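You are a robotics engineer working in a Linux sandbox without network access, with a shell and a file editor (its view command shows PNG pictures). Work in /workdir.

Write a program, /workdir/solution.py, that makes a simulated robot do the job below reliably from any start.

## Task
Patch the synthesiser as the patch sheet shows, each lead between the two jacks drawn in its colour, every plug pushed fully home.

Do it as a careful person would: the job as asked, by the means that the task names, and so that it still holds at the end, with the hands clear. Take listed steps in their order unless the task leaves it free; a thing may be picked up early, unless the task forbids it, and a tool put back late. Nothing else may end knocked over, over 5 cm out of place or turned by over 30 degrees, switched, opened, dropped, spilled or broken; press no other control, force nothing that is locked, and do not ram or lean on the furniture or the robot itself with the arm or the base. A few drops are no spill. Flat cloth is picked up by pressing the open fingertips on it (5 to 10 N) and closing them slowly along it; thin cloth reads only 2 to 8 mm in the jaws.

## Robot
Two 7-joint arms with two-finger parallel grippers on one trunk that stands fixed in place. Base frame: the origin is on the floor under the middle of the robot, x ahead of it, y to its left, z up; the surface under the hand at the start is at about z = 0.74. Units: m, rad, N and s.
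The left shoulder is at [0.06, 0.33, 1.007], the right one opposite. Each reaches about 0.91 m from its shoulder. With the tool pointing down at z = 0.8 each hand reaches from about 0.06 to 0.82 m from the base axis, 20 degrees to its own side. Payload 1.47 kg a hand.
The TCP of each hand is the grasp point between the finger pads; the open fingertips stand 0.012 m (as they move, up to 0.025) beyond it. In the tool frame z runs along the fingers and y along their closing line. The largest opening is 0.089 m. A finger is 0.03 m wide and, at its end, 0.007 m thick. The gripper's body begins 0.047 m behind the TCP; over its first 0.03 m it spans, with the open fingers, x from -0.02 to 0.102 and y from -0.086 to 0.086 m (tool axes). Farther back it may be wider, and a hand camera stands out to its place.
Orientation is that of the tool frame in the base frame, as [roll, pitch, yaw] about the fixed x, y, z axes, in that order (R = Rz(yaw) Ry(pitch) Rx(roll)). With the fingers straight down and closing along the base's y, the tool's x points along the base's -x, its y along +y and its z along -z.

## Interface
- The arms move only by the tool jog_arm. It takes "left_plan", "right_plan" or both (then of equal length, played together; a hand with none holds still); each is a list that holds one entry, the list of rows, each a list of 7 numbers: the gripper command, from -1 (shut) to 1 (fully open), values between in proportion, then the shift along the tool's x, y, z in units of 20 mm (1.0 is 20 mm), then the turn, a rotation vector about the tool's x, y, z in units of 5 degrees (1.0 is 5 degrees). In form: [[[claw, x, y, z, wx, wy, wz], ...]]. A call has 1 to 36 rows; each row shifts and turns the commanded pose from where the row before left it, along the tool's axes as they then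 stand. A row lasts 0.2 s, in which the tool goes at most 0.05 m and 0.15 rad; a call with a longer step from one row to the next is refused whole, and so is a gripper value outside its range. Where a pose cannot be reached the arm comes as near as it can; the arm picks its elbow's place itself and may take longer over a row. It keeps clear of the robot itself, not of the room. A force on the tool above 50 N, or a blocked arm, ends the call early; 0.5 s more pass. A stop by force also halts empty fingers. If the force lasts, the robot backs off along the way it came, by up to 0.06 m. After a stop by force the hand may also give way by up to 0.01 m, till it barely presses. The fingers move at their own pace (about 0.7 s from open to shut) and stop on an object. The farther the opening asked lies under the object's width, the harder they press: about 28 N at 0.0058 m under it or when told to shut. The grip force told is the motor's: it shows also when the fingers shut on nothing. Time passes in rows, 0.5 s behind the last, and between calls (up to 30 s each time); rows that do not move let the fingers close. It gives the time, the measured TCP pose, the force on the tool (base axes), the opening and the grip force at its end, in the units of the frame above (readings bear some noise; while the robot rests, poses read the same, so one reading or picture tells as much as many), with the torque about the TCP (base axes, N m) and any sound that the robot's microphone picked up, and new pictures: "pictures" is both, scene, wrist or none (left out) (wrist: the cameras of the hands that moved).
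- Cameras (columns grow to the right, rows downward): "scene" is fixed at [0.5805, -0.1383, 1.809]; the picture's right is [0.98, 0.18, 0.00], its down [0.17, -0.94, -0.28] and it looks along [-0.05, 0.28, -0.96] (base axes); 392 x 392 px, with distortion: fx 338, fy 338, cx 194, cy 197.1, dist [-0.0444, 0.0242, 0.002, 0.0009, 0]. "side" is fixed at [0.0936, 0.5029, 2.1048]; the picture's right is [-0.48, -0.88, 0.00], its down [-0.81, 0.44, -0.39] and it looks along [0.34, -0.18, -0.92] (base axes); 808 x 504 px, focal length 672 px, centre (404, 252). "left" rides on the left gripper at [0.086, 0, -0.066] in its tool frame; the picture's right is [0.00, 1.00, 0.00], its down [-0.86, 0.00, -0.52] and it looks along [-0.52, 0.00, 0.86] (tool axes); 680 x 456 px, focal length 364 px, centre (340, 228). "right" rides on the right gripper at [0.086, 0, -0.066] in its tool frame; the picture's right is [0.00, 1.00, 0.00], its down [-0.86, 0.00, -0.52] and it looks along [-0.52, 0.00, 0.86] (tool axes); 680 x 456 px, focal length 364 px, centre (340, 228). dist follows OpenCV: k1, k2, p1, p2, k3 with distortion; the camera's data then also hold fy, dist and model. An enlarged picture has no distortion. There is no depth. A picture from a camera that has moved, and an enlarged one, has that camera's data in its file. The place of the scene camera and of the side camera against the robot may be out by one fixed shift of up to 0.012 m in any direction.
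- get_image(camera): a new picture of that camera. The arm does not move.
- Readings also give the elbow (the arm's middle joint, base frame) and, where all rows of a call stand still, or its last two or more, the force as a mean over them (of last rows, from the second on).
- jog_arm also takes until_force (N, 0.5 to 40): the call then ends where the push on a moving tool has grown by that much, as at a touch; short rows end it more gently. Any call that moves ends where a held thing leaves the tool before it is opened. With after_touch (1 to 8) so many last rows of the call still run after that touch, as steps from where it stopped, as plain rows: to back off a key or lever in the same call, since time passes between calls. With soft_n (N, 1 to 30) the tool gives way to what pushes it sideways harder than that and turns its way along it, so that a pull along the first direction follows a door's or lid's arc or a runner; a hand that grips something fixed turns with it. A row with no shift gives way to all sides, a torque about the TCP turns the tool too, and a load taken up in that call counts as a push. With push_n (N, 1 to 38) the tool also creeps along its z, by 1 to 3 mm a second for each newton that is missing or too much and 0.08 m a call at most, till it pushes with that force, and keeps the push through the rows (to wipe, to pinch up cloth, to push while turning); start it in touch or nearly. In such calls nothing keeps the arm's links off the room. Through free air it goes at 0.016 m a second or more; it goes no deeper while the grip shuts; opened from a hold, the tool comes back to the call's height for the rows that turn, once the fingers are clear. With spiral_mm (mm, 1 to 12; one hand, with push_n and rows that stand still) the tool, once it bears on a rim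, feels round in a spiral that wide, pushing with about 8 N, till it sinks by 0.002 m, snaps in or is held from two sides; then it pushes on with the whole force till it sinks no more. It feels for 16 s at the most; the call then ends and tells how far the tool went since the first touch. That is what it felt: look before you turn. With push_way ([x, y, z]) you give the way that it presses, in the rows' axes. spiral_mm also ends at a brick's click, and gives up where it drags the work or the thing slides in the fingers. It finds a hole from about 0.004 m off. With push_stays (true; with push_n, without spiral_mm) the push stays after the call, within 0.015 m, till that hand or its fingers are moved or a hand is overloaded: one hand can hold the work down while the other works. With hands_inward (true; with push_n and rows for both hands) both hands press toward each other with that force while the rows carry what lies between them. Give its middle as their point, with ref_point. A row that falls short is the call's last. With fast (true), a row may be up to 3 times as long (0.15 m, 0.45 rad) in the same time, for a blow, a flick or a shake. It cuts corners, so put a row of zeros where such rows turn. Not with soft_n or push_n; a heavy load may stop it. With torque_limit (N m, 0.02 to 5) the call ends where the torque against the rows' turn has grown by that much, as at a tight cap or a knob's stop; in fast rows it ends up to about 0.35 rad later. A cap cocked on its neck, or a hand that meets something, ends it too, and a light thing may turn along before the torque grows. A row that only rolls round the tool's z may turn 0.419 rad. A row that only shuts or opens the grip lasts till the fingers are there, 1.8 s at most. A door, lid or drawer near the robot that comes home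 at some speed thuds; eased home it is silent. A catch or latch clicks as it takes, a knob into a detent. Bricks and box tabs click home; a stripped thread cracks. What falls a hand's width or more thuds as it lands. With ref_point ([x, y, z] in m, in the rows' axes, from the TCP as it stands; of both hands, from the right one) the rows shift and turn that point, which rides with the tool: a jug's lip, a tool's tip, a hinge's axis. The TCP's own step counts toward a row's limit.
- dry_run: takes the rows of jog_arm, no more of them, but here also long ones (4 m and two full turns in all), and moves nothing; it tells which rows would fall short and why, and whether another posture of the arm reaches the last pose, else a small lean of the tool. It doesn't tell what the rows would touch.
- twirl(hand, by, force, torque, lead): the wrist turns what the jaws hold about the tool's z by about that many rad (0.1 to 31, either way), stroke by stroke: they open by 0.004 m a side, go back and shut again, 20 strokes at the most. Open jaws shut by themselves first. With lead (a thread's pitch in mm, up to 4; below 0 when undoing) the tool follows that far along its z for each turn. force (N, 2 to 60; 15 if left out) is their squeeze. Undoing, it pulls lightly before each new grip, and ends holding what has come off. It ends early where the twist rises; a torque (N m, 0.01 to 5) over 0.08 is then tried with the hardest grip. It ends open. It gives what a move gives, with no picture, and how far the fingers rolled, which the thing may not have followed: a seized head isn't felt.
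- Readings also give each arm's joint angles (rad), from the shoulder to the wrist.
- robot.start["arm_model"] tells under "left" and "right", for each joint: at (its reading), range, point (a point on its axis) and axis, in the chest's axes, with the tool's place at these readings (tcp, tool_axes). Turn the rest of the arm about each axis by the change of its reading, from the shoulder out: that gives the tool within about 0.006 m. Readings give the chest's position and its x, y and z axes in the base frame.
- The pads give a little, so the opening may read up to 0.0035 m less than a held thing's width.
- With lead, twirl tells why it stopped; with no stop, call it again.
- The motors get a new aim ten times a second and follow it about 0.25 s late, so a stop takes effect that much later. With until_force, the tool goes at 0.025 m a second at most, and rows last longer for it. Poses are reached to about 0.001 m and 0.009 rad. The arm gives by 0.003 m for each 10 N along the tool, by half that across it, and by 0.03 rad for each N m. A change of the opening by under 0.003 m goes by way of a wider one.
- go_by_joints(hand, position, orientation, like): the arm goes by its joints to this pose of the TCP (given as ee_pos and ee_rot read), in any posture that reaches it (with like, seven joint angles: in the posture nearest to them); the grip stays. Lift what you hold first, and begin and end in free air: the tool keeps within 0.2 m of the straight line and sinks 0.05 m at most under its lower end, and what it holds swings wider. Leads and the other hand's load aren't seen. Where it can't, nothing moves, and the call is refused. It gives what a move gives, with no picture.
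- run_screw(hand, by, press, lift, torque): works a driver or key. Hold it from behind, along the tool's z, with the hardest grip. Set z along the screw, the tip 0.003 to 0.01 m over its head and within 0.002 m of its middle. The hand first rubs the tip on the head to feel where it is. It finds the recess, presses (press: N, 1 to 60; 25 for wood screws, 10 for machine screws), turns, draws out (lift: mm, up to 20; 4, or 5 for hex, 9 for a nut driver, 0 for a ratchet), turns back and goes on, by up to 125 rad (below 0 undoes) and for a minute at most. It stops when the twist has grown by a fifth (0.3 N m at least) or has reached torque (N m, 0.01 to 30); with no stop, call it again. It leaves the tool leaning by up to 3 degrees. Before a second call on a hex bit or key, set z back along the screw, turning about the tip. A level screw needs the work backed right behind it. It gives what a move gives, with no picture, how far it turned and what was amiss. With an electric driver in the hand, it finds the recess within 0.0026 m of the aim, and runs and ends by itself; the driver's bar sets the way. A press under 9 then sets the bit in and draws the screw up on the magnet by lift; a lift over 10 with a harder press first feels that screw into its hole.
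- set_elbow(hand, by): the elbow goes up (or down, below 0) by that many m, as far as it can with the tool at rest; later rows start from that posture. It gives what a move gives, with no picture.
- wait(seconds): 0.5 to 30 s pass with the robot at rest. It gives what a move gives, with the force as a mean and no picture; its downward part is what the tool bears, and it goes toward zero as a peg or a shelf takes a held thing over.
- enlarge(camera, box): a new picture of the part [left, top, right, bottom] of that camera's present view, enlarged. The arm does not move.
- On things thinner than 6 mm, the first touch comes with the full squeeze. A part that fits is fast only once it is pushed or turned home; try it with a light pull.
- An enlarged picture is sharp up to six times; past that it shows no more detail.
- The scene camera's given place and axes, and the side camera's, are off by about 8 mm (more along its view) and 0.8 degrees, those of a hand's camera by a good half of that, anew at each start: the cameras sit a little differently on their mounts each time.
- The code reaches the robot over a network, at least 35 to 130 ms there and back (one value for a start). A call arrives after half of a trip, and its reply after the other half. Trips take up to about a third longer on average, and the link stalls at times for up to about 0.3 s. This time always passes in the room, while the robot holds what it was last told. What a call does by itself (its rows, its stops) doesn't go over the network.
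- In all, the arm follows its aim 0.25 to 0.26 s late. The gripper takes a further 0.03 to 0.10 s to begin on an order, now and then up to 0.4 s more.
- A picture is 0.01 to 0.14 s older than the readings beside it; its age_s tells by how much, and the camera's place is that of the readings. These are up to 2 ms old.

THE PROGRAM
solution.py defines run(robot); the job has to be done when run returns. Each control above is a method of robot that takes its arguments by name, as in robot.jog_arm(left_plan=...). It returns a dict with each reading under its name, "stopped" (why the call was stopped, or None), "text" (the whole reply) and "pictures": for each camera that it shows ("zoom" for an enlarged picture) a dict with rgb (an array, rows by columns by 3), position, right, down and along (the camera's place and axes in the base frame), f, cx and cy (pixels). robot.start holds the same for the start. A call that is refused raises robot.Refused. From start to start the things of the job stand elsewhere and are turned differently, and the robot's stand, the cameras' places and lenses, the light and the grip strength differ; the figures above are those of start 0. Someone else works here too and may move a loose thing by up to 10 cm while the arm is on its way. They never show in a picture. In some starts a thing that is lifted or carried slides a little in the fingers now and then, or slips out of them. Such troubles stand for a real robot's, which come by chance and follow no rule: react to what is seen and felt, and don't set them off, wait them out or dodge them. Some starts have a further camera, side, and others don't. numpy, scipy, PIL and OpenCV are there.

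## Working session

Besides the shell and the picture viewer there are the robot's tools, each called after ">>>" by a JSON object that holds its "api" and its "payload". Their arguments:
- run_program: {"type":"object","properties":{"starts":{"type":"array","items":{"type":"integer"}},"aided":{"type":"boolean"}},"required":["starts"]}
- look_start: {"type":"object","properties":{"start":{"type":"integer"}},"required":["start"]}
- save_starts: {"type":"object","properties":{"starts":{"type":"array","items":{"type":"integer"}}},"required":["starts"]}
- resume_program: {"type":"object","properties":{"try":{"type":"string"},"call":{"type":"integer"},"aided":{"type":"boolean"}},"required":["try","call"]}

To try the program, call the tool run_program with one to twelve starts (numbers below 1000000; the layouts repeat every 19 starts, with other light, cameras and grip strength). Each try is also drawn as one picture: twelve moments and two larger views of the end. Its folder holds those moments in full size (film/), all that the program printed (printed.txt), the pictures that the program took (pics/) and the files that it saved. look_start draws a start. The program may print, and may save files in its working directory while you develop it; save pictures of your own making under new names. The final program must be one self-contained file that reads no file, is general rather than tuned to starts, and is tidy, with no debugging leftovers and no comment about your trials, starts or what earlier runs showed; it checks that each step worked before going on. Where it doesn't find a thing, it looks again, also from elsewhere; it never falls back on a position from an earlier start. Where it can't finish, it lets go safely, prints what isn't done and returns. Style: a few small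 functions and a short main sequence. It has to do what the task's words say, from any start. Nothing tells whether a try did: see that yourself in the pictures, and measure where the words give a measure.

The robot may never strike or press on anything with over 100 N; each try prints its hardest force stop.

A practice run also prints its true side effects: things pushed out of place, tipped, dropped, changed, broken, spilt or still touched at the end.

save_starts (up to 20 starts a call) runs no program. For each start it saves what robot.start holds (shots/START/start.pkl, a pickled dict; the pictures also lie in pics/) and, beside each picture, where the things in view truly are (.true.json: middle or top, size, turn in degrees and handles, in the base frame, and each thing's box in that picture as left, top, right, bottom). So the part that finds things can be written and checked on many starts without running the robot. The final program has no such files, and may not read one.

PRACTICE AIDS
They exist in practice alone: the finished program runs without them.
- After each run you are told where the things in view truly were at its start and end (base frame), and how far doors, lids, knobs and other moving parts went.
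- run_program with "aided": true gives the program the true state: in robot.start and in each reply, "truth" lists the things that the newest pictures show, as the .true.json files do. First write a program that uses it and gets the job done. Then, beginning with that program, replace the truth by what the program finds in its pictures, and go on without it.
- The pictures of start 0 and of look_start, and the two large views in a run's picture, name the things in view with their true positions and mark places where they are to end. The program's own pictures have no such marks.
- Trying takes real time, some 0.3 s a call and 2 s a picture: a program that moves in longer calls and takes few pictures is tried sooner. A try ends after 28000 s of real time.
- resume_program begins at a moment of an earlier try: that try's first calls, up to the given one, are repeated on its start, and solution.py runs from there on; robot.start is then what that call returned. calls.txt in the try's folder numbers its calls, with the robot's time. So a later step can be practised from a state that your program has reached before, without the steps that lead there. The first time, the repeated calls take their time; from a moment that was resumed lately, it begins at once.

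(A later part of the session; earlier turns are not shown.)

```bash
cd /workdir && ls && cat mk.sh && cat src/a_geo.py && cat src/c_arm.py
```

```text
P.py
cal5.pkl
col.py
colchk.py
cols.pkl
e1.py
e2.py
e3.py
e4.py
el.py
hov.py
ins.py
kin.py
lg.py
lib0.py
lib1.py
mk.sh
mont.py
mvd.py
ov.py
pics
plot.py
redo.py
reg.pkl
reg.py
runs
sh.py
shots
show.py
sm.py
sol_011.py
solution.py
src
src_v1
src_v2
start0
t1.py
t10.py
t11.py
t12.py
t13.py
t2.py
t3.py
t4.py
t5.py
t6.py
t7.py
t8.py
t9.py
th.pkl
th.py
tones.py
tp.py
tp2.py
u.py
v
vis0.py
#!/bin/bash
# mk.sh [LIMIT|final]
cd /workdir; cat src/a_geo.py src/b_vis.py src/c_arm.py src/d_job.py > P.py
if [ "$1" = final ]; then cp P.py solution.py; else (cat P.py; sed "s/^_LIMIT=99/_LIMIT=${1:-99}/; s/^_ONLY=None/_ONLY='$2'/" src/z_dbg.py) > solution.py; fi
python3 -c "import solution" && wc -l solution.py
"""Patch the synthesiser as its patch sheet shows.

The plugs lie flat and must go in upright, so each one changes hands: the right
hand holds it across its metal shaft while the left takes the barrel from behind.
A plug is given by its face (the middle of the barrel's front) and its way (the
direction of its tip). Angles given by name are in degrees.
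"""
from collections import namedtuple
from functools import lru_cache

import cv2
import numpy as np
from scipy.optimize import least_squares, minimize
from scipy.spatial import cKDTree
from scipy.spatial.transform import Rotation

UP = np.array([0.0, 0.0, 1.0])
SHOULDER = {"left": np.array([0.06, 0.33, 1.007]), "right": np.array([0.06, -0.33, 1.007])}
CAMERA, FINGER = np.array([0.086, 0.0, -0.066]), 0.0245
TRAY, PANEL = 0.748, 0.791
SHAFT, SHAFT_WIDTH, BARREL, BARREL_WIDTH = 0.030, 0.0063, 0.028, 0.013
GRID = np.array([[(row - 1) * 0.038, (2.5 - column) * 0.05, 0] for column in range(6) for row in range(3)])
TONES = {"white": (1, 1, 0.95), "pink": (1, 0.59, 0.78), "red": (0.85, 0.17, 0.14), "orange": (0.95, 0.48, 0.1),
         "yellow": (0.97, 0.82, 0.13), "green": (0.21, 0.66, 0.3), "blue": (0.19, 0.42, 0.85), "purple": (0.53, 0.31, 0.75)}

Plug = namedtuple("Plug", "face way fit", defaults=[1.0])


class Mishap(Exception):
    """A step did not go as meant."""


# Geometry

class Pose(namedtuple("Pose", "place axes")):
    def moved(self, x=0.0, y=0.0, z=0.0):
        """The pose shifted along its own axes."""
        return Pose(self.place + self.axes @ (x, y, z), self.axes)

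    def raised(self, height):
        return Pose(self.place + UP * height, self.axes)

    def at_height(self, height):
        return self.raised(height - self.place[2])


def unit(v):
    return v / np.maximum(np.linalg.norm(v, axis=-1, keepdims=True), 1e-9)


def flat(point):
    return np.array([point[0], point[1], 0.0])


def turn(vector):
    return Rotation.from_rotvec(vector).as_matrix()


def turn_between(a, b):
    """The rotation vector of the shortest turn from direction a to direction b."""
    axis = np.cross(a, b)
    return unit(axis) * np.arctan2(np.linalg.norm(axis), a @ b)


def heading(azimuth, dip=0.0):
    a, d = np.radians([azimuth, dip])
    return np.array([np.cos(a) * np.cos(d), np.sin(a) * np.cos(d), -np.sin(d)])


def azimuth_of(v):
    return np.degrees(np.arctan2(v[1], v[0]))


def frame(z, x):
    """Axes with this z, and with x as near to the given one as can be."""
    z = unit(z)
    x = unit(x - z * (x @ z))
    return np.column_stack([x, np.cross(z, x), z])


def down(azimuth, tilt=0.0):
    """Fingers down, the camera on the side of azimuth; tilt swings the fingers to that side."""
    return frame(heading(azimuth, 90 - tilt), heading(azimuth, -tilt))


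def across_plug(plug, fingers, along, depth):
    """The pose that pinches a plug crosswise, the camera on the side of its tip."""
    axes = frame(fingers - plug.way * (fingers @ plug.way), plug.way)
    return Pose(plug.face, axes).moved(x=along, z=-depth)


def behind_plug(plug, camera_side):
    """The pose that holds a barrel from behind, 10 mm of it showing."""
    return Pose(plug.face, frame(plug.way, camera_side)).moved(z=-FINGER - 0.01)


def looking_at(target, axes, distance, angle=22):
    """The pose whose camera sees target clear of the fingers."""
    sight = np.array([-np.sin(np.radians(angle)), 0, np.cos(np.radians(angle))])
    return Pose(target - axes @ (CAMERA + distance * sight), axes)


# Moving

def wrist_of(hand, pose):
    return pose.moved(z=-0.247).place - SHOULDER[hand]


def spare_reach(hand, pose):
    wrist = wrist_of(hand, pose)
    along = wrist @ pose.axes[:, 2]
    return 0.634 - np.hypot(along, np.sqrt(wrist @ wrist - along ** 2) - 0.076)


def within_reach(hand, pose):
    """The pose, leant about its grasp point as far as the arm needs to reach it."""
    for _ in range(30):
        if spare_reach(hand, pose) > 0:
            break
        pose = Pose(pose.place, turn(unit(np.cross(pose.axes[:, 2], wrist_of(hand, pose))) * 0.03) @ pose.axes)
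    return pose


def posture(hand, pose):
    """Roughly the joint angles in this pose with the elbow up; the last joint's stops lie near plus and minus pi."""
    bearing, side = azimuth_of(wrist_of(hand, pose)), 1 if hand == "right" else -1
    forearm = frame(heading(bearing, 20), -UP)
    fingers, bend = pose.axes[:, 2] @ forearm, np.cross(pose.axes[:, 2], forearm[:, 2]) @ pose.axes
    return np.array([side * np.radians(bearing), 0.3, 0, 1.5, side * np.arctan2(fingers[1], fingers[0]),
                     np.arccos(fingers[2]), side * np.arctan2(bend[0], bend[1])])


class Leg:
    """A straight move between two poses that rolls the way round which the wrist allows."""

    def __init__(self, hand, start, end, roll):
        self.start, self.shift = start, end.place - start.place
        self.swing = turn_between(start.axes[:, 2], end.axes[:, 2])
        self.twist = Rotation.from_matrix((turn(self.swing) @ start.axes).T @ end.axes).as_rotvec()[2]
        rolls = np.unwrap([roll] + [posture(hand, self.at(part))[6] for part in np.linspace(0, 1, 12)])
        excess = 2 * np.pi * np.round(rolls[-1] / (2 * np.pi))
        self.twist -= excess if hand == "right" else -excess
        self.end_roll = rolls[-1] - excess

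    def at(self, part):
        return Pose(self.start.place + self.shift * part, turn(self.swing * part) @ self.start.axes @ turn(UP * self.twist * part))

    def row_count(self, step, spin):
        return int(max(np.linalg.norm(self.shift) / step, np.hypot(np.linalg.norm(self.swing), self.twist) / spin)) + 1


class Arms:
    """The robot's two hands, with their cameras."""

    def __init__(self, robot):
        self.robot, self.reading = robot, robot.start
        self.heard, self.pinched = [], 0
        self.opening = {hand: 0.03 for hand in SHOULDER}
        self.mounting = {hand: np.zeros(6) for hand in SHOULDER}
        self.cast = {hand: np.ones(3) for hand in SHOULDER}

    def pose(self, hand):
        return Pose(np.array(self.reading[hand + "_ee_pos"]), Rotation.from_euler("xyz", self.reading[hand + "_ee_rot"]).as_matrix())

    def width(self, hand):
        return self.reading[hand + "_grip_width"]

    def holds(self, hand):
        return self.opening[hand] == 0 and self.width(hand) > 0.002

    def look(self, hand):
        return View(self.robot.get_image(camera=hand)["pictures"][hand], self.mounting[hand], self.cast[hand])

    def rows(self, goals, step, spin, rest):
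        """The rows that take each hand through its goals, in step with the other."""
        paths = {hand: [self.pose(hand)] for hand in goals}
        rolls = {hand: self.reading[hand + "_joint angles"][6] for hand in goals}
        for ends in zip(*goals.values()):
            legs = {hand: Leg(hand, paths[hand][-1], end, rolls[hand]) for hand, end in zip(goals, ends)}
            count = max(leg.row_count(step, spin) for leg in legs.values())
            for hand, leg in legs.items():
                paths[hand] += [leg.at((k + 1) / count) for k in range(count)]
                rolls[hand] = leg.end_roll
        return {hand: [[min(self.opening[hand] / 0.0445 - 1, 1), *((b.place - a.place) @ a.axes / 0.02).tolist(),
                        *(Rotation.from_matrix(a.axes.T @ b.axes).as_rotvec(degrees=True) / 5).tolist()]
                       for a, b in zip(path, path[1:] + path[-1:] * rest)] for hand, path in paths.items()}

    def play(self, rows, **options):
        """Run the rows; return why they were stopped, or None."""
        for first in range(0, len(next(iter(rows.values()))), 36):
            self.reading = self.robot.jog_arm(**{hand + "_plan": [rows[hand][first:first + 36]] for hand in rows}, **options)
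            self.heard += [sound for sound in ("snap", "pop") if sound in str(self.reading.get("heard"))]
            if self.reading["stopped"]:
                break
        return self.reading["stopped"]

    def move(self, step=0.045, spin=0.25, rest=1, **goals):
        """Take the hands named to a pose, or through a list of poses."""
        goals = {hand: goal if isinstance(goal, list) else [goal] for hand, goal in goals.items()}
        for _ in range(2):
            stopped = self.play(self.rows(goals, step, spin, rest), fast=spin > 0.145)
            if stopped:
                raise Mishap(f"a move was stopped: {stopped}")
            goals = {hand: goal[-1:] for hand, goal in goals.items()}
            if all(np.linalg.norm(self.pose(hand).place - goal.place) < 0.02 for hand, (goal,) in goals.items()):
                return
        raise Mishap("a hand fell short of its goal")

    def swing(self, hand, goal):
        """Cross free air by the joints, which also brings a strayed elbow back up, clear of the wall."""
        if np.linalg.norm(self.pose(hand).place - goal.place) < 0.005 and abs(self.reading[hand + "_joint angles"][2]) < 0.4:
            return
        try:
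            self.reading = self.robot.go_by_joints(hand=hand, position=goal.place.tolist(), like=posture(hand, goal).tolist(),
                                                   orientation=Rotation.from_matrix(goal.axes).as_euler("xyz").tolist())
        except self.robot.Refused:
            self.move(**{hand: goal})

    def feel(self, hand, goal, force, step):
        """Move gently till the push has grown by force; tell whether it did."""
        return bool(self.play(self.rows({hand: [goal]}, step, 0.1, 0), until_force=force))

    def lift(self, hand, height):
        """Raise a hand gently out of the leads; where one catches, slacken it and slip out from under it."""
        for twist in (0.4, -0.8, 1.2, -1.6, 0.8, 0):
            start = self.pose(hand)
            if not self.feel(hand, within_reach(hand, start.at_height(height)), 5, 0.02):
                return
            pose, force = self.pose(hand), np.array(self.reading[hand + "_force"])
            hook = np.cross(force, self.reading[hand + "_moment"])
            aside = unit(flat(hook)) * -0.02 * (pose.place[2] > PANEL + 0.075)
            slack = max(start.place[2] - pose.place[2], -0.015)
            self.move(**{hand: Pose(pose.place + aside + UP * slack, pose.axes @ turn(UP * twist))}, step=0.01, spin=0.14, rest=0)
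        self.move(**{hand: within_reach(hand, self.pose(hand).at_height(height))}, step=0.008, rest=0)

    def grip(self, hand, opening):
        self.opening[hand] = opening
        self.play({hand: [[min(opening / 0.0445 - 1, 1), 0, 0, 0, 0, 0, 0]]})

    def pinch(self, hand, thickness):
        """Shut a hand and tell whether it holds something that thick; if not, open it again."""
        opening = self.opening[hand]
        self.grip(hand, 0)
        self.pinched = self.width(hand)
        if abs(self.pinched - thickness) > 0.002:
            self.grip(hand, opening)
        return self.holds(hand)

    def push(self, hand, **options):
        self.play({hand: [[-1, 0, 0, 0, 0, 0, 0]] * 3}, **options)
```

```bash
cd /workdir && cat src/d_job.py && cat src/z_dbg.py
```

```text
# The job

def over_lying_plug(hand, plug):
    """The pose that pinches a lying plug (the right hand its shaft, the left its barrel), short of the wrist's stops."""
    bearing = azimuth_of(SHOULDER[hand] - plug.face)
    along, dead_angle = (0.021, 12) if hand == "right" else (-0.02, 10)
    azimuth = bearing + np.clip((azimuth_of(plug.way) - bearing) % 360, dead_angle, 360 - dead_angle)
    return within_reach(hand, Pose(plug.face + plug.way * along + UP * 0.0195, down(azimuth)))


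def lying_plug(view, colour, apart_from=None):
    sight = view.axes @ (0, -0.15, 1)
    middle = view.place - sight * (view.place[2] - TRAY - 0.025) / sight[2]
    return find_plug([view], colour, Pose(middle, np.eye(3)), (0.22, 0.22, 0.03, 180, 10), apart_from)


def offered_plug(right):
    """Where a plug lies in the right hand in this pose, and the side on which the left's camera goes to take it."""
    return Plug(right.moved(x=-0.021, z=0.012).place, right.axes[:, 0]), right.axes[:, 1] * np.sign(right.axes[2, 1])


class Patcher:
    def __init__(self, robot):
        self.arms = Arms(robot)
        self.origin = self.panel = self.pattern = self.grasp = None
        self.sheet, self.tray_views = {}, {}
        self.seated = {}  # for each jack with a plug in it, the left camera's azimuth when it went in

    def spot(self, ahead, left, height):
        """A point given from where the panel's middle was first found, at a height over the floor."""
        return flat(self.origin) + (ahead, left, height)

    def jack(self, index):
        return grid_points(self.panel)[index]

    def open_jacks(self, colour):
        return [index for index in self.sheet[colour] if index not in self.seated]

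    def rest_pose(self, hand):
        if hand == "left":
            return Pose(self.spot(-0.03, 0.02, 1.08), down(-30))
        return Pose(self.spot(-0.02, -0.42, 1.02), down(120))

    def lookouts(self, hand):
        """Poses from which a hand sees its tray, and then the rest of its side of the desk."""
        sights = {"left": ((0.03, 0.25, -90, 0.27), (-0.03, 0.0, -150, 0.38), (0.05, 0.1, 0, 0.38)),
                  "right": ((0.07, -0.35, 165, 0.27), (0.0, -0.22, 90, 0.33), (0.12, -0.35, -30, 0.33))}
        return [within_reach(hand, looking_at(self.spot(ahead, left, TRAY), down(azimuth), distance))
                for ahead, left, azimuth, distance in sights[hand]]

    def handover_place(self, height):
        place = self.spot(0.09, -0.27, height)
        return np.array([min(place[0], 0.68), place[1], height])

    def find_panel(self):
        arms = self.arms
        for x, y in ((0.5, 0.16), (0.56, 0.04), (0.52, 0.28)):
            arms.move(left=Pose(np.array([x, y, 1.08]), down(-160 if y > 0.2 else 180)), right=Pose(np.array([0.5, -0.3, 1.02]), down(160)), spin=0.4)
            guess = Pose(np.array([x + 0.07, y, PANEL]), np.eye(3))
            fit, self.panel, _ = find_grid(arms.look("left"), guess, 0.14, 20, nut_marks)
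            if fit > 0.39:
                self.origin = self.panel.place
                return
        raise Mishap("the synthesiser was not found")

    def survey(self):
        """Calibrate both cameras on the jacks, look into the trays and read the sheet."""
        arms, views = self.arms, []
        self.rise()
        self.find_panel()
        for hand, left, sights in (("left", 0, ((-143, 0), (-90, 45), (37, 0))), ("right", -0.05, ((-90, -30), (90, 25), (180, 0)))):
            for azimuth, tilt in sights:
                arms.move(**{hand: looking_at(self.spot(0, left, PANEL), down(azimuth, tilt), 0.25)}, spin=0.35, rest=2)
                views.append((hand, arms.look(hand)))
            if hand == "left":
                arms.swing("left", self.lookouts("left")[0])
        self.panel, arms.mounting = calibrate(views, self.panel)
        self.pattern = np.mean([print_marks(view, self.panel) for _, view in views], axis=0)
        arms.cast = {hand: arms.cast[hand] * colour_cast(view, self.panel) for hand, view in views}
        for ahead, left, tilt in ((0.02, -0.01, -45), (0.0, -0.06, -40), (0.03, 0.03, -50)):
            arms.move(right=Pose(self.spot(ahead, left, 0.97), down(175, tilt)), rest=2)
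            sheet = read_sheet(arms.look("right"), self.panel)
            if sheet:
                break
        else:
            raise Mishap("the patch sheet could not be read")
        arms.move(right=self.lookouts("right")[0], rest=2)
        self.sheet, self.tray_views = sheet, {hand: arms.look(hand) for hand in SHOULDER}
        arms.move(**{hand: within_reach(hand, arms.pose(hand).at_height(1.01)) for hand in SHOULDER}, rest=0)

    def relocate(self, view, index, least, most):
        """Follow the synthesiser if this view shows a jack to have shifted by an amount within these bounds."""
        panel, likeness = match_panel(view, self.panel, self.pattern)
        if likeness > 0.3 and least < np.linalg.norm(grid_points(panel)[index] - self.jack(index)) < most:
            self.panel = panel

    def rise(self):
        """Lift empty hands that are low clear of the desk and the leads."""
        for hand in SHOULDER:
            if self.arms.pose(hand).place[2] < 0.97 and not self.arms.holds(hand):
                self.arms.move(**{hand: within_reach(hand, self.arms.pose(hand).moved(z=-0.025))}, step=0.01, rest=0)
                self.arms.lift(hand, 1.01)

    def search(self, colour):
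        """Look for a lying lead, first where it was last seen; return the hand that saw it, its view and the better plug."""
        arms = self.arms
        hands = sorted(SHOULDER, key=lambda hand: -lying_plug(self.tray_views[hand], colour).fit)
        for poses in zip(*map(self.lookouts, hands)):
            for hand, other, pose in zip(hands, hands[::-1], poses):
                self.rise()
                arms.swing(other, self.rest_pose(other))
                arms.swing(hand, within_reach(hand, pose.at_height(max(pose.place[2], 1.02))))
                arms.move(**{hand: pose}, rest=2)
                view = arms.look(hand)
                first = lying_plug(view, colour)
                if first.fit > 0.48:
                    second = lying_plug(view, colour, first)
                    on_right = np.cross(second.face - first.face, first.way)[2] > 0
                    return hand, view, first if second.fit < 0.48 or on_right == (hand == "right") else second
        raise Mishap("it was not found")

    def fetch(self, colour):
        """Pick a lead up by one plug and carry it towards the place where the hands meet."""
        arms = self.arms
        hand, view, plug = self.search(colour)
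        thickness = SHAFT_WIDTH if hand == "right" else BARREL_WIDTH
        arms.opening[hand] = thickness + 0.017
        arms.move(**{hand: within_reach(hand, over_lying_plug(hand, plug).raised(0.06))}, rest=2)
        plug = find_plug([view, arms.look(hand)], colour, Pose(plug.face, frame(UP, plug.way)), (0.018, 0.015, 0.025, 15, 15))
        if plug.fit < 0.42:
            raise Mishap("it was no longer where it had been seen")
        goal = over_lying_plug(hand, plug)
        arms.move(**{hand: goal.raised(0.01)}, step=0.02)
        arms.feel(hand, goal.raised(-0.008), 3, 0.003)
        arms.move(**{hand: arms.pose(hand).raised(0.0015)}, rest=0)
        if not arms.pinch(hand, thickness):
            raise Mishap("its plug was not gripped")
        pose, self.grasp = arms.pose(hand), None
        if abs(plug.face[1] - self.panel.place[1]) < 0.2:
            arms.lift(hand, 1.2)
        elif hand == "right":
            arms.move(right=[within_reach(hand, pose.raised(0.12)), within_reach(hand, pose.raised(0.33))])
        else:
            arms.move(left=[within_reach(hand, pose.raised(0.12)),
                            Pose(pose.raised(0.33).place, frame(heading(0, 45), heading(-90))),
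                            Pose(self.spot(0.04, 0.16, 1.3), frame(heading(-25, 35), heading(-90, -45))),
                            Pose(self.spot(0.04, -0.2, 1.32), down(-70, 90))])

    def pinch_shaft(self, goal):
        """Close the right hand on a shaft, trying again nearer its tip if the barrel was caught."""
        for nearer in (0, 0.009, 0.018):
            self.arms.move(right=goal.moved(x=nearer), step=0.02, rest=0)
            if self.arms.pinch("right", SHAFT_WIDTH):
                return
            if self.arms.pinched < SHAFT_WIDTH:
                break
        raise Mishap("the right hand missed a plug's shaft")

    def pass_to_right(self, colour):
        """Hand the plug that the left hand has picked up to the right hand, tip up."""
        arms = self.arms
        meeting = Plug(self.handover_place(1.24) - (0.04, 0, 0), UP)
        arms.opening["right"] = 0.04
        arms.move(left=across_plug(meeting, heading(-90), -0.02, 0.0195), right=across_plug(meeting, heading(90), 0.021, 0.08), rest=2)
        held = arms.pose("left").moved(x=0.02, z=0.0195)
        plug = find_plug([arms.look("left"), arms.look("right")], colour, held, (0.014, 0.001, 0.012, 0, 35))
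        if plug.fit < 0.25:
            plug = Plug(held.place, held.axes[:, 0])
        self.pinch_shaft(across_plug(plug, -held.axes[:, 2], 0.021, 0.014))
        arms.grip("left", 0.04)
        arms.move(left=[arms.pose("left").moved(z=-0.1), Pose(self.spot(-0.03, -0.05, 1.12), down(-70, 10))])

    def present(self):
        """Hold the right hand's plug out in free air, where the left hand can take it."""
        arms = self.arms
        self.rise()
        if arms.pose("right").place[2] < 1.05:
            arms.swing("left", self.rest_pose("left").raised(0.1))
            arms.lift("right", 1.2)
        arms.move(right=across_plug(Plug(self.handover_place(1.16), heading(0, 20)), heading(90), 0.021, 0.014), spin=0.2)

    def take(self, colour):
        """With the left hand, take the barrel of the plug that the right hand holds."""
        arms = self.arms
        guess, camera_side = offered_plug(arms.pose("right"))
        arms.opening["left"] = 0.04
        watch = behind_plug(guess, camera_side).moved(x=0.05, z=-0.04)
        arms.swing("left", watch.moved(x=0.015, z=-0.02))
        arms.move(left=watch, rest=2)
        plug = find_plug([arms.look("left")], colour, Pose(guess.face, arms.pose("right").axes), (0.014, 0.0005, 0.022, 0, 40), bare=False)
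        if plug.fit < 0.4:
            raise Mishap("its plug was not seen in the right hand")
        goal = behind_plug(plug, camera_side)
        arms.move(left=[goal.moved(x=0.03, z=-0.003), goal], step=0.015, spin=0.14)
        if not arms.pinch("left", BARREL_WIDTH):
            arms.move(left=[goal.moved(x=0.03, z=-0.003), watch], rest=0)
            raise Mishap("the left hand missed a barrel")
        left, right = arms.pose("left"), arms.pose("right")
        way = unit(np.cross(left.axes[:, 1], right.axes[:, 1]))
        way *= np.sign(way @ plug.way)
        normals = np.array([left.axes[:, 1], right.axes[:, 1], way])
        face = np.linalg.solve(normals, np.sum(normals * [left.place, right.place, plug.face], axis=1))
        self.grasp = Plug((face - left.place) @ left.axes, way @ left.axes)
        arms.grip("right", 0.035)
        arms.move(right=within_reach("right", arms.pose("right").moved(z=-0.055)), rest=0)

    def give_back(self, right):
        """Let the right hand pinch the left's plug again in this pose, which squares one that has turned in the fingers."""
        arms = self.arms
        goal = behind_plug(*offered_plug(right))
        arms.opening["right"] = 0.05
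        arms.move(left=goal, right=within_reach("right", right.moved(z=-0.055)), step=0.03, spin=0.18)
        self.pinch_shaft(right)
        arms.grip("left", 0.04)
        arms.move(left=[goal.moved(x=0.03, z=-0.003), goal.moved(x=0.065, z=-0.06)], step=0.02, rest=0)

    def catch(self, colour):
        """With the right hand, catch the shaft of the plug that dangles from the left."""
        arms = self.arms
        hang = behind_plug(Plug(self.handover_place(1.23), heading(0, 10)), UP)
        guess = Pose(hang.place + (-0.04, 0, -0.28), frame(heading(90), -UP))
        if np.linalg.norm(arms.pose("left").place - hang.place) > 0.12:
            self.rise()
            arms.swing("right", self.rest_pose("right"))
            arms.lift("left", 1.22)
        arms.opening["right"] = 0.07
        arms.move(left=hang, right=guess.moved(x=0.021, z=-0.09), rest=4)
        plug = find_plug([arms.look("right")], colour, guess, (0.04, 0.059, 0.04, 30, 25))
        if plug.fit < 0.4:
            raise Mishap("its loose plug was not seen")
        arms.move(right=across_plug(Plug(plug.face, -UP), heading(90), 0.022, 0.05), rest=2)
        plug = find_plug([arms.look("right")], colour, Pose(plug.face, guess.axes), (0.02, 0.04, 0.03, 30, 25))
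        if plug.fit < 0.4:
            raise Mishap("its loose plug was lost from sight")
        self.pinch_shaft(across_plug(plug, heading(90), 0.024, 0.01))

    def over_jack(self, index, azimuth, height):
        """The left hand's pose that holds its plug upright with the tip this high over a jack."""
        axes = down(azimuth) @ turn(turn_between(self.grasp.way, UP))
        return within_reach("left", Pose(self.jack(index) + UP * (height + SHAFT) - axes @ self.grasp.face, axes))

    def insert(self, index, azimuth):
        """From above a jack, push the left hand's plug home, let go and rise clear; tell whether it found the hole."""
        arms, both = self.arms, self.arms.holds("right")
        self.relocate(arms.look("left"), index, 0.004, 0.2)
        arms.move(left=[self.over_jack(index, azimuth, 0.08), self.over_jack(index, azimuth, 0.015)], step=0.025, rest=2)
        if not arms.holds("left") or arms.holds("right") != both:
            raise Mishap("a plug slipped out on the way to its jack")
        self.relocate(arms.look("left"), index, 0.0015, 0.01)
        arms.move(left=self.over_jack(index, azimuth, 0.003), step=0.006, rest=0)
        arms.heard.clear()
        arms.push("left", push_n=26, spiral_mm=7)
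        if "snap" not in arms.heard and arms.pose("left").place[2] > self.over_jack(index, azimuth, -0.014).place[2]:
            arms.move(left=arms.pose("left").raised(0.02), step=0.008, rest=0)
            arms.lift("left", 0.99)
            return False
        self.seated[index] = azimuth
        arms.grip("left", 0.026)
        if "snap" in arms.heard:
            arms.lift("left", 1.0)
        else:
            self.press_home(index)
        return True

    def straddle(self, index, height):
        """Bring the left's open fingertips down to this height over a jack, one on each side of its plug."""
        arms, pose = self.arms, Pose(self.jack(index) + UP * (height + FINGER), down(self.seated[index]))
        arms.opening["left"] = 0.026
        if np.linalg.norm(flat(arms.pose("left").place - pose.place)) > 0.01:
            self.rise()
            arms.swing("left", within_reach("left", pose.at_height(1.02)))
        arms.move(left=[pose.at_height(min(arms.pose("left").place[2], 0.9)), pose], step=0.02)

    def press_home(self, index):
        """Push on a barrel's shoulder, which also tells whether the plug is there and how deep it sits."""
        arms = self.arms
        self.straddle(index, BARREL + 0.013)
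        arms.grip("left", 0.009)
        arms.feel("left", arms.pose("left").raised(-0.024), 30, 0.0015)
        proud = arms.pose("left").place[2] - self.jack(index)[2] - FINGER - BARREL
        arms.grip("left", 0.026)
        if proud > 0.002:
            self.unplug(index)
        else:
            arms.lift("left", 1.0)
        if proud < -0.004:
            del self.seated[index]
        if abs(proud + 0.001) > 0.003:
            raise Mishap("a plug did not go home")

    def unplug(self, index):
        """Draw a plug out again with the left hand."""
        arms = self.arms
        self.straddle(index, 0.01)
        if not arms.pinch("left", BARREL_WIDTH):
            if arms.pinched < 0.006:
                del self.seated[index]
            raise Mishap("a seated plug could not be gripped again")
        pose = arms.pose("left")
        self.grasp = Plug((self.jack(index) - pose.place) @ pose.axes, -UP @ pose.axes)
        del self.seated[index]
        arms.move(left=pose.raised(0.036), step=0.005, rest=0)
        arms.lift("left", 0.97)

    def camera_azimuth(self, index):
        """A side for the left hand's camera over a lead's first jack, clear of the leads already in."""
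        loops = [grid_points(self.panel)[pair] for colour, pair in self.sheet.items() if not self.open_jacks(colour)]

        def room(azimuth):
            camera = self.jack(index) + heading(azimuth) * 0.08
            return min([np.linalg.norm(a + (b - a) * part - camera) for a, b in loops for part in np.linspace(0, 1, 6)], default=1)

        return max((115, 90, 0, -30), key=lambda azimuth: min(room(azimuth), 0.038))

    def waiting_pose(self, index):
        """Where the right hand offers a lead's second plug, turned so that both arms reach it well."""
        def offer(azimuth):
            plug = Plug(self.jack(index) + (-0.085, -0.14, 0.13), heading(azimuth + 90, 55))
            right = across_plug(plug, heading(azimuth), 0.021, 0.01)
            left = behind_plug(plug, UP).moved(x=0.07, z=-0.07)
            return min(spare_reach("right", right.moved(z=-0.05)), spare_reach("left", left), 0.04), right

        return max(map(offer, (135, 130, 125, 120, 115)), key=lambda pair: pair[0])[1]

    def plug_first(self, index):
        """Put the left hand's plug in while the right holds the other; after a miss, the left hand lets go to take hold anew."""
        arms, azimuth = self.arms, self.camera_azimuth(index)
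        arms.move(left=self.over_jack(index, azimuth, 0.17), right=self.waiting_pose(index), step=0.035, spin=0.18, rest=2)
        if not self.insert(index, azimuth):
            arms.move(**{hand: within_reach(hand, arms.pose(hand).at_height(1.2)) for hand in SHOULDER}, step=0.03)
            arms.grip("left", 0.04)
            arms.move(left=self.rest_pose("left").raised(0.1))
            raise Mishap("a plug missed its jack")

    def plug_second(self, index, first):
        self.arms.move(left=self.over_jack(index, -60, 0.11), right=self.rest_pose("right"), step=0.04, rest=2)
        if not self.insert(index, -60):
            self.give_back(self.waiting_pose(first))
            raise Mishap("a plug missed its jack")

    def advance(self, colour):
        """Take the next step with a lead, whichever the hands' holds call for."""
        left, right = self.arms.holds("left"), self.arms.holds("right")
        index, tied = self.open_jacks(colour)[0], [index for index in self.sheet[colour] if index in self.seated]
        if tied and left:
            self.plug_second(index, *tied)
        elif tied and right:
            self.rise()
            self.take(colour)
        elif tied:
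            self.unplug(*tied)
        elif left and not self.grasp:
            self.pass_to_right(colour)
        elif left and right:
            self.plug_first(index)
        elif left:
            self.catch(colour)
        elif right:
            self.present()
            self.take(colour)
        else:
            self.fetch(colour)

    def let_go(self, colour):
        """Set down whatever is held, and lift both hands clear."""
        arms = self.arms
        for hand in SHOULDER:
            if arms.holds(hand) and len(self.open_jacks(colour)) == 2 and not (hand == "left" and arms.holds("right")):
                tray = self.lookouts(hand)[0]
                arms.move(**{hand: [within_reach(hand, tray.at_height(height)) for height in (1.15, TRAY + 0.07)]})
            arms.grip(hand, 0.03)
        self.rise()

    def patch_lead(self, colour):
        """Work at one lead till both its plugs are home; start afresh where the same mishap repeats."""
        mishaps = []
        while self.open_jacks(colour) and len(mishaps) < 6:
            try:
                if mishaps[-2:] == mishaps[-1:] * 2 != []:
                    mishaps.append(None)
                    self.let_go(colour)
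                self.advance(colour)
            except Mishap as mishap:
                mishaps.append(str(mishap))
        if self.open_jacks(colour):
            print(f"The {colour} lead is not patched: {mishaps[-1]}.")
            self.let_go(colour)

    def inspect(self):
        arms, views = self.arms, []
        for azimuth, left in ((-105, -0.03), (-145, 0), (-178, 0.04)):
            arms.move(left=looking_at(self.panel.place + (0, left, 0), down(azimuth, -20), 0.33), rest=2)
            views.append(arms.look("left"))


def lead_order(sheet):
    return sorted(sheet, key=lambda name: np.mean([k // 3 - 0.6 * (k % 3) for k in sheet[name]]))


def run(robot):
    patcher = Patcher(robot)
    patcher.survey()
    for colour in lead_order(patcher.sheet):
        patcher.patch_lead(colour)
        if colour in ("red", "blue", "orange"):
            patcher.inspect()


# ---- practice only ----
import pickle as _pk, sys as _sys, time as _tm, traceback as _tb
_LOG=[]
def _who():
    f=_sys._getframe(2); out=[]
    while f:
        n=f.f_code.co_name
        if n in ('_main','run'): break
        if not n.startswith(('<','_')) and n not in('play',): out.append(n)
        f=f.f_back
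    return '.'.join(out[::-1][-3:])
def _save(): _pk.dump(_LOG,open('log.pkl','wb'))
class _Proxy:
    def __init__(s,r): s._r=r; s.start=r.start; s.Refused=r.Refused
    def __getattr__(s,name):
        def _call(**k):
            who=_who(); t=_tm.time()
            try: o=getattr(s._r,name)(**k)
            except Exception as e:
                _LOG.append(dict(name='ERR',who=who,text=name+' '+repr(e),pics={})); raise
            rec={a:b for a,b in o.items() if a!='pictures'}
            rec.update(name=name,who=who,real=_tm.time()-t,opts={a:(len(b[0]) if a.endswith('plan') else b) for a,b in k.items()},pics={})
            for c,p in (o.get('pictures') or {}).items():
                p['index']=len(_LOG); rec['pics'][c]={a:b for a,b in p.items() if a!='rgb'}
                cv2.imwrite(f'm_{len(_LOG):03d}_{c}.png',p['rgb'][...,::-1])
            _LOG.append(rec)
            if len(_LOG)%10==0: _save()
            return o
        return _call
def _plain(x):
    if isinstance(x,View): return ('view',x.picture.get('index'))
    if isinstance(x,(tuple,list)): return [_plain(a) for a in x]
    if isinstance(x,dict): return {a:_plain(b) for a,b in x.items()}
    if isinstance(x,np.ndarray) and x.size>99: return None
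    return x.__name__ if callable(x) else x
def _spy(name):
    fn=globals()[name]
    def _w(*a,**k):
        who=_who(); t=_tm.process_time(); o=fn(*a,**k)
        if 'calibrate' not in who: _LOG.append(dict(name=name,who=who,args=_plain(a),kw=_plain(k),out=_plain(o),cpu=_tm.process_time()-t,pics={}))
        return o
    globals()[name]=_w
for _n in ('find_plug','find_nut','calibrate','read_sheet','colour_cast','match_panel'): _spy(_n)
_P=[]
_init=Patcher.__init__
def _pinit(s,r): _init(s,r); _P.append(s)
Patcher.__init__=_pinit
_over=Patcher.insert
def _ins(s,jack,*a,**k):
    _LOG.append(dict(name='note',who='insert',out=_plain((s.jack(jack),tuple(s.grasp),a)),pics={})); return _over(s,jack,*a,**k)
Patcher.insert=_ins
_feel=Arms.feel
def _fl(s,hand,goal,force,step):
    o=_feel(s,hand,goal,force,step)
    if o and force==5: s.robot.get_image(camera=hand); s.robot.enlarge(camera='scene',box=[140,120,260,240])
    return o
Arms.feel=_fl
_minit=Mishap.__init__
def _mi(s,*a): _LOG.append(dict(name='MISHAP',who=_who(),out=a,pics={})); _minit(s,*a)
Mishap.__init__=_mi
class _Enough(BaseException): pass
_lead=Patcher.patch_lead
_LIMIT=99
def _pl(s,*a,**k):
    if len(s.seated)>=2*_LIMIT: raise _Enough()
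    _LOG.append(dict(name='note',who='lead',out=a,pics={})); return _lead(s,*a,**k)
Patcher.patch_lead=_pl
_ONLY=None
_order=lead_order
def lead_order(sh): return _ONLY.split(',') if _ONLY else _order(sh)
_main=run
def run(robot):
    r=_Proxy(robot)
    try: _main(r)
    except _Enough: pass
    except Exception as e:
        _LOG.append(dict(name='ERR',who='',text=_tb.format_exc(),pics={})); print('ERR',repr(e)[:200])
    for c in ('left','right'): r.get_image(camera=c)
    r.enlarge(camera='scene',box=[110,110,290,290])
    _save(); print('leads',len(_P[0].seated)/2,'mishaps',sum(x['name']=='MISHAP' for x in _LOG))
```

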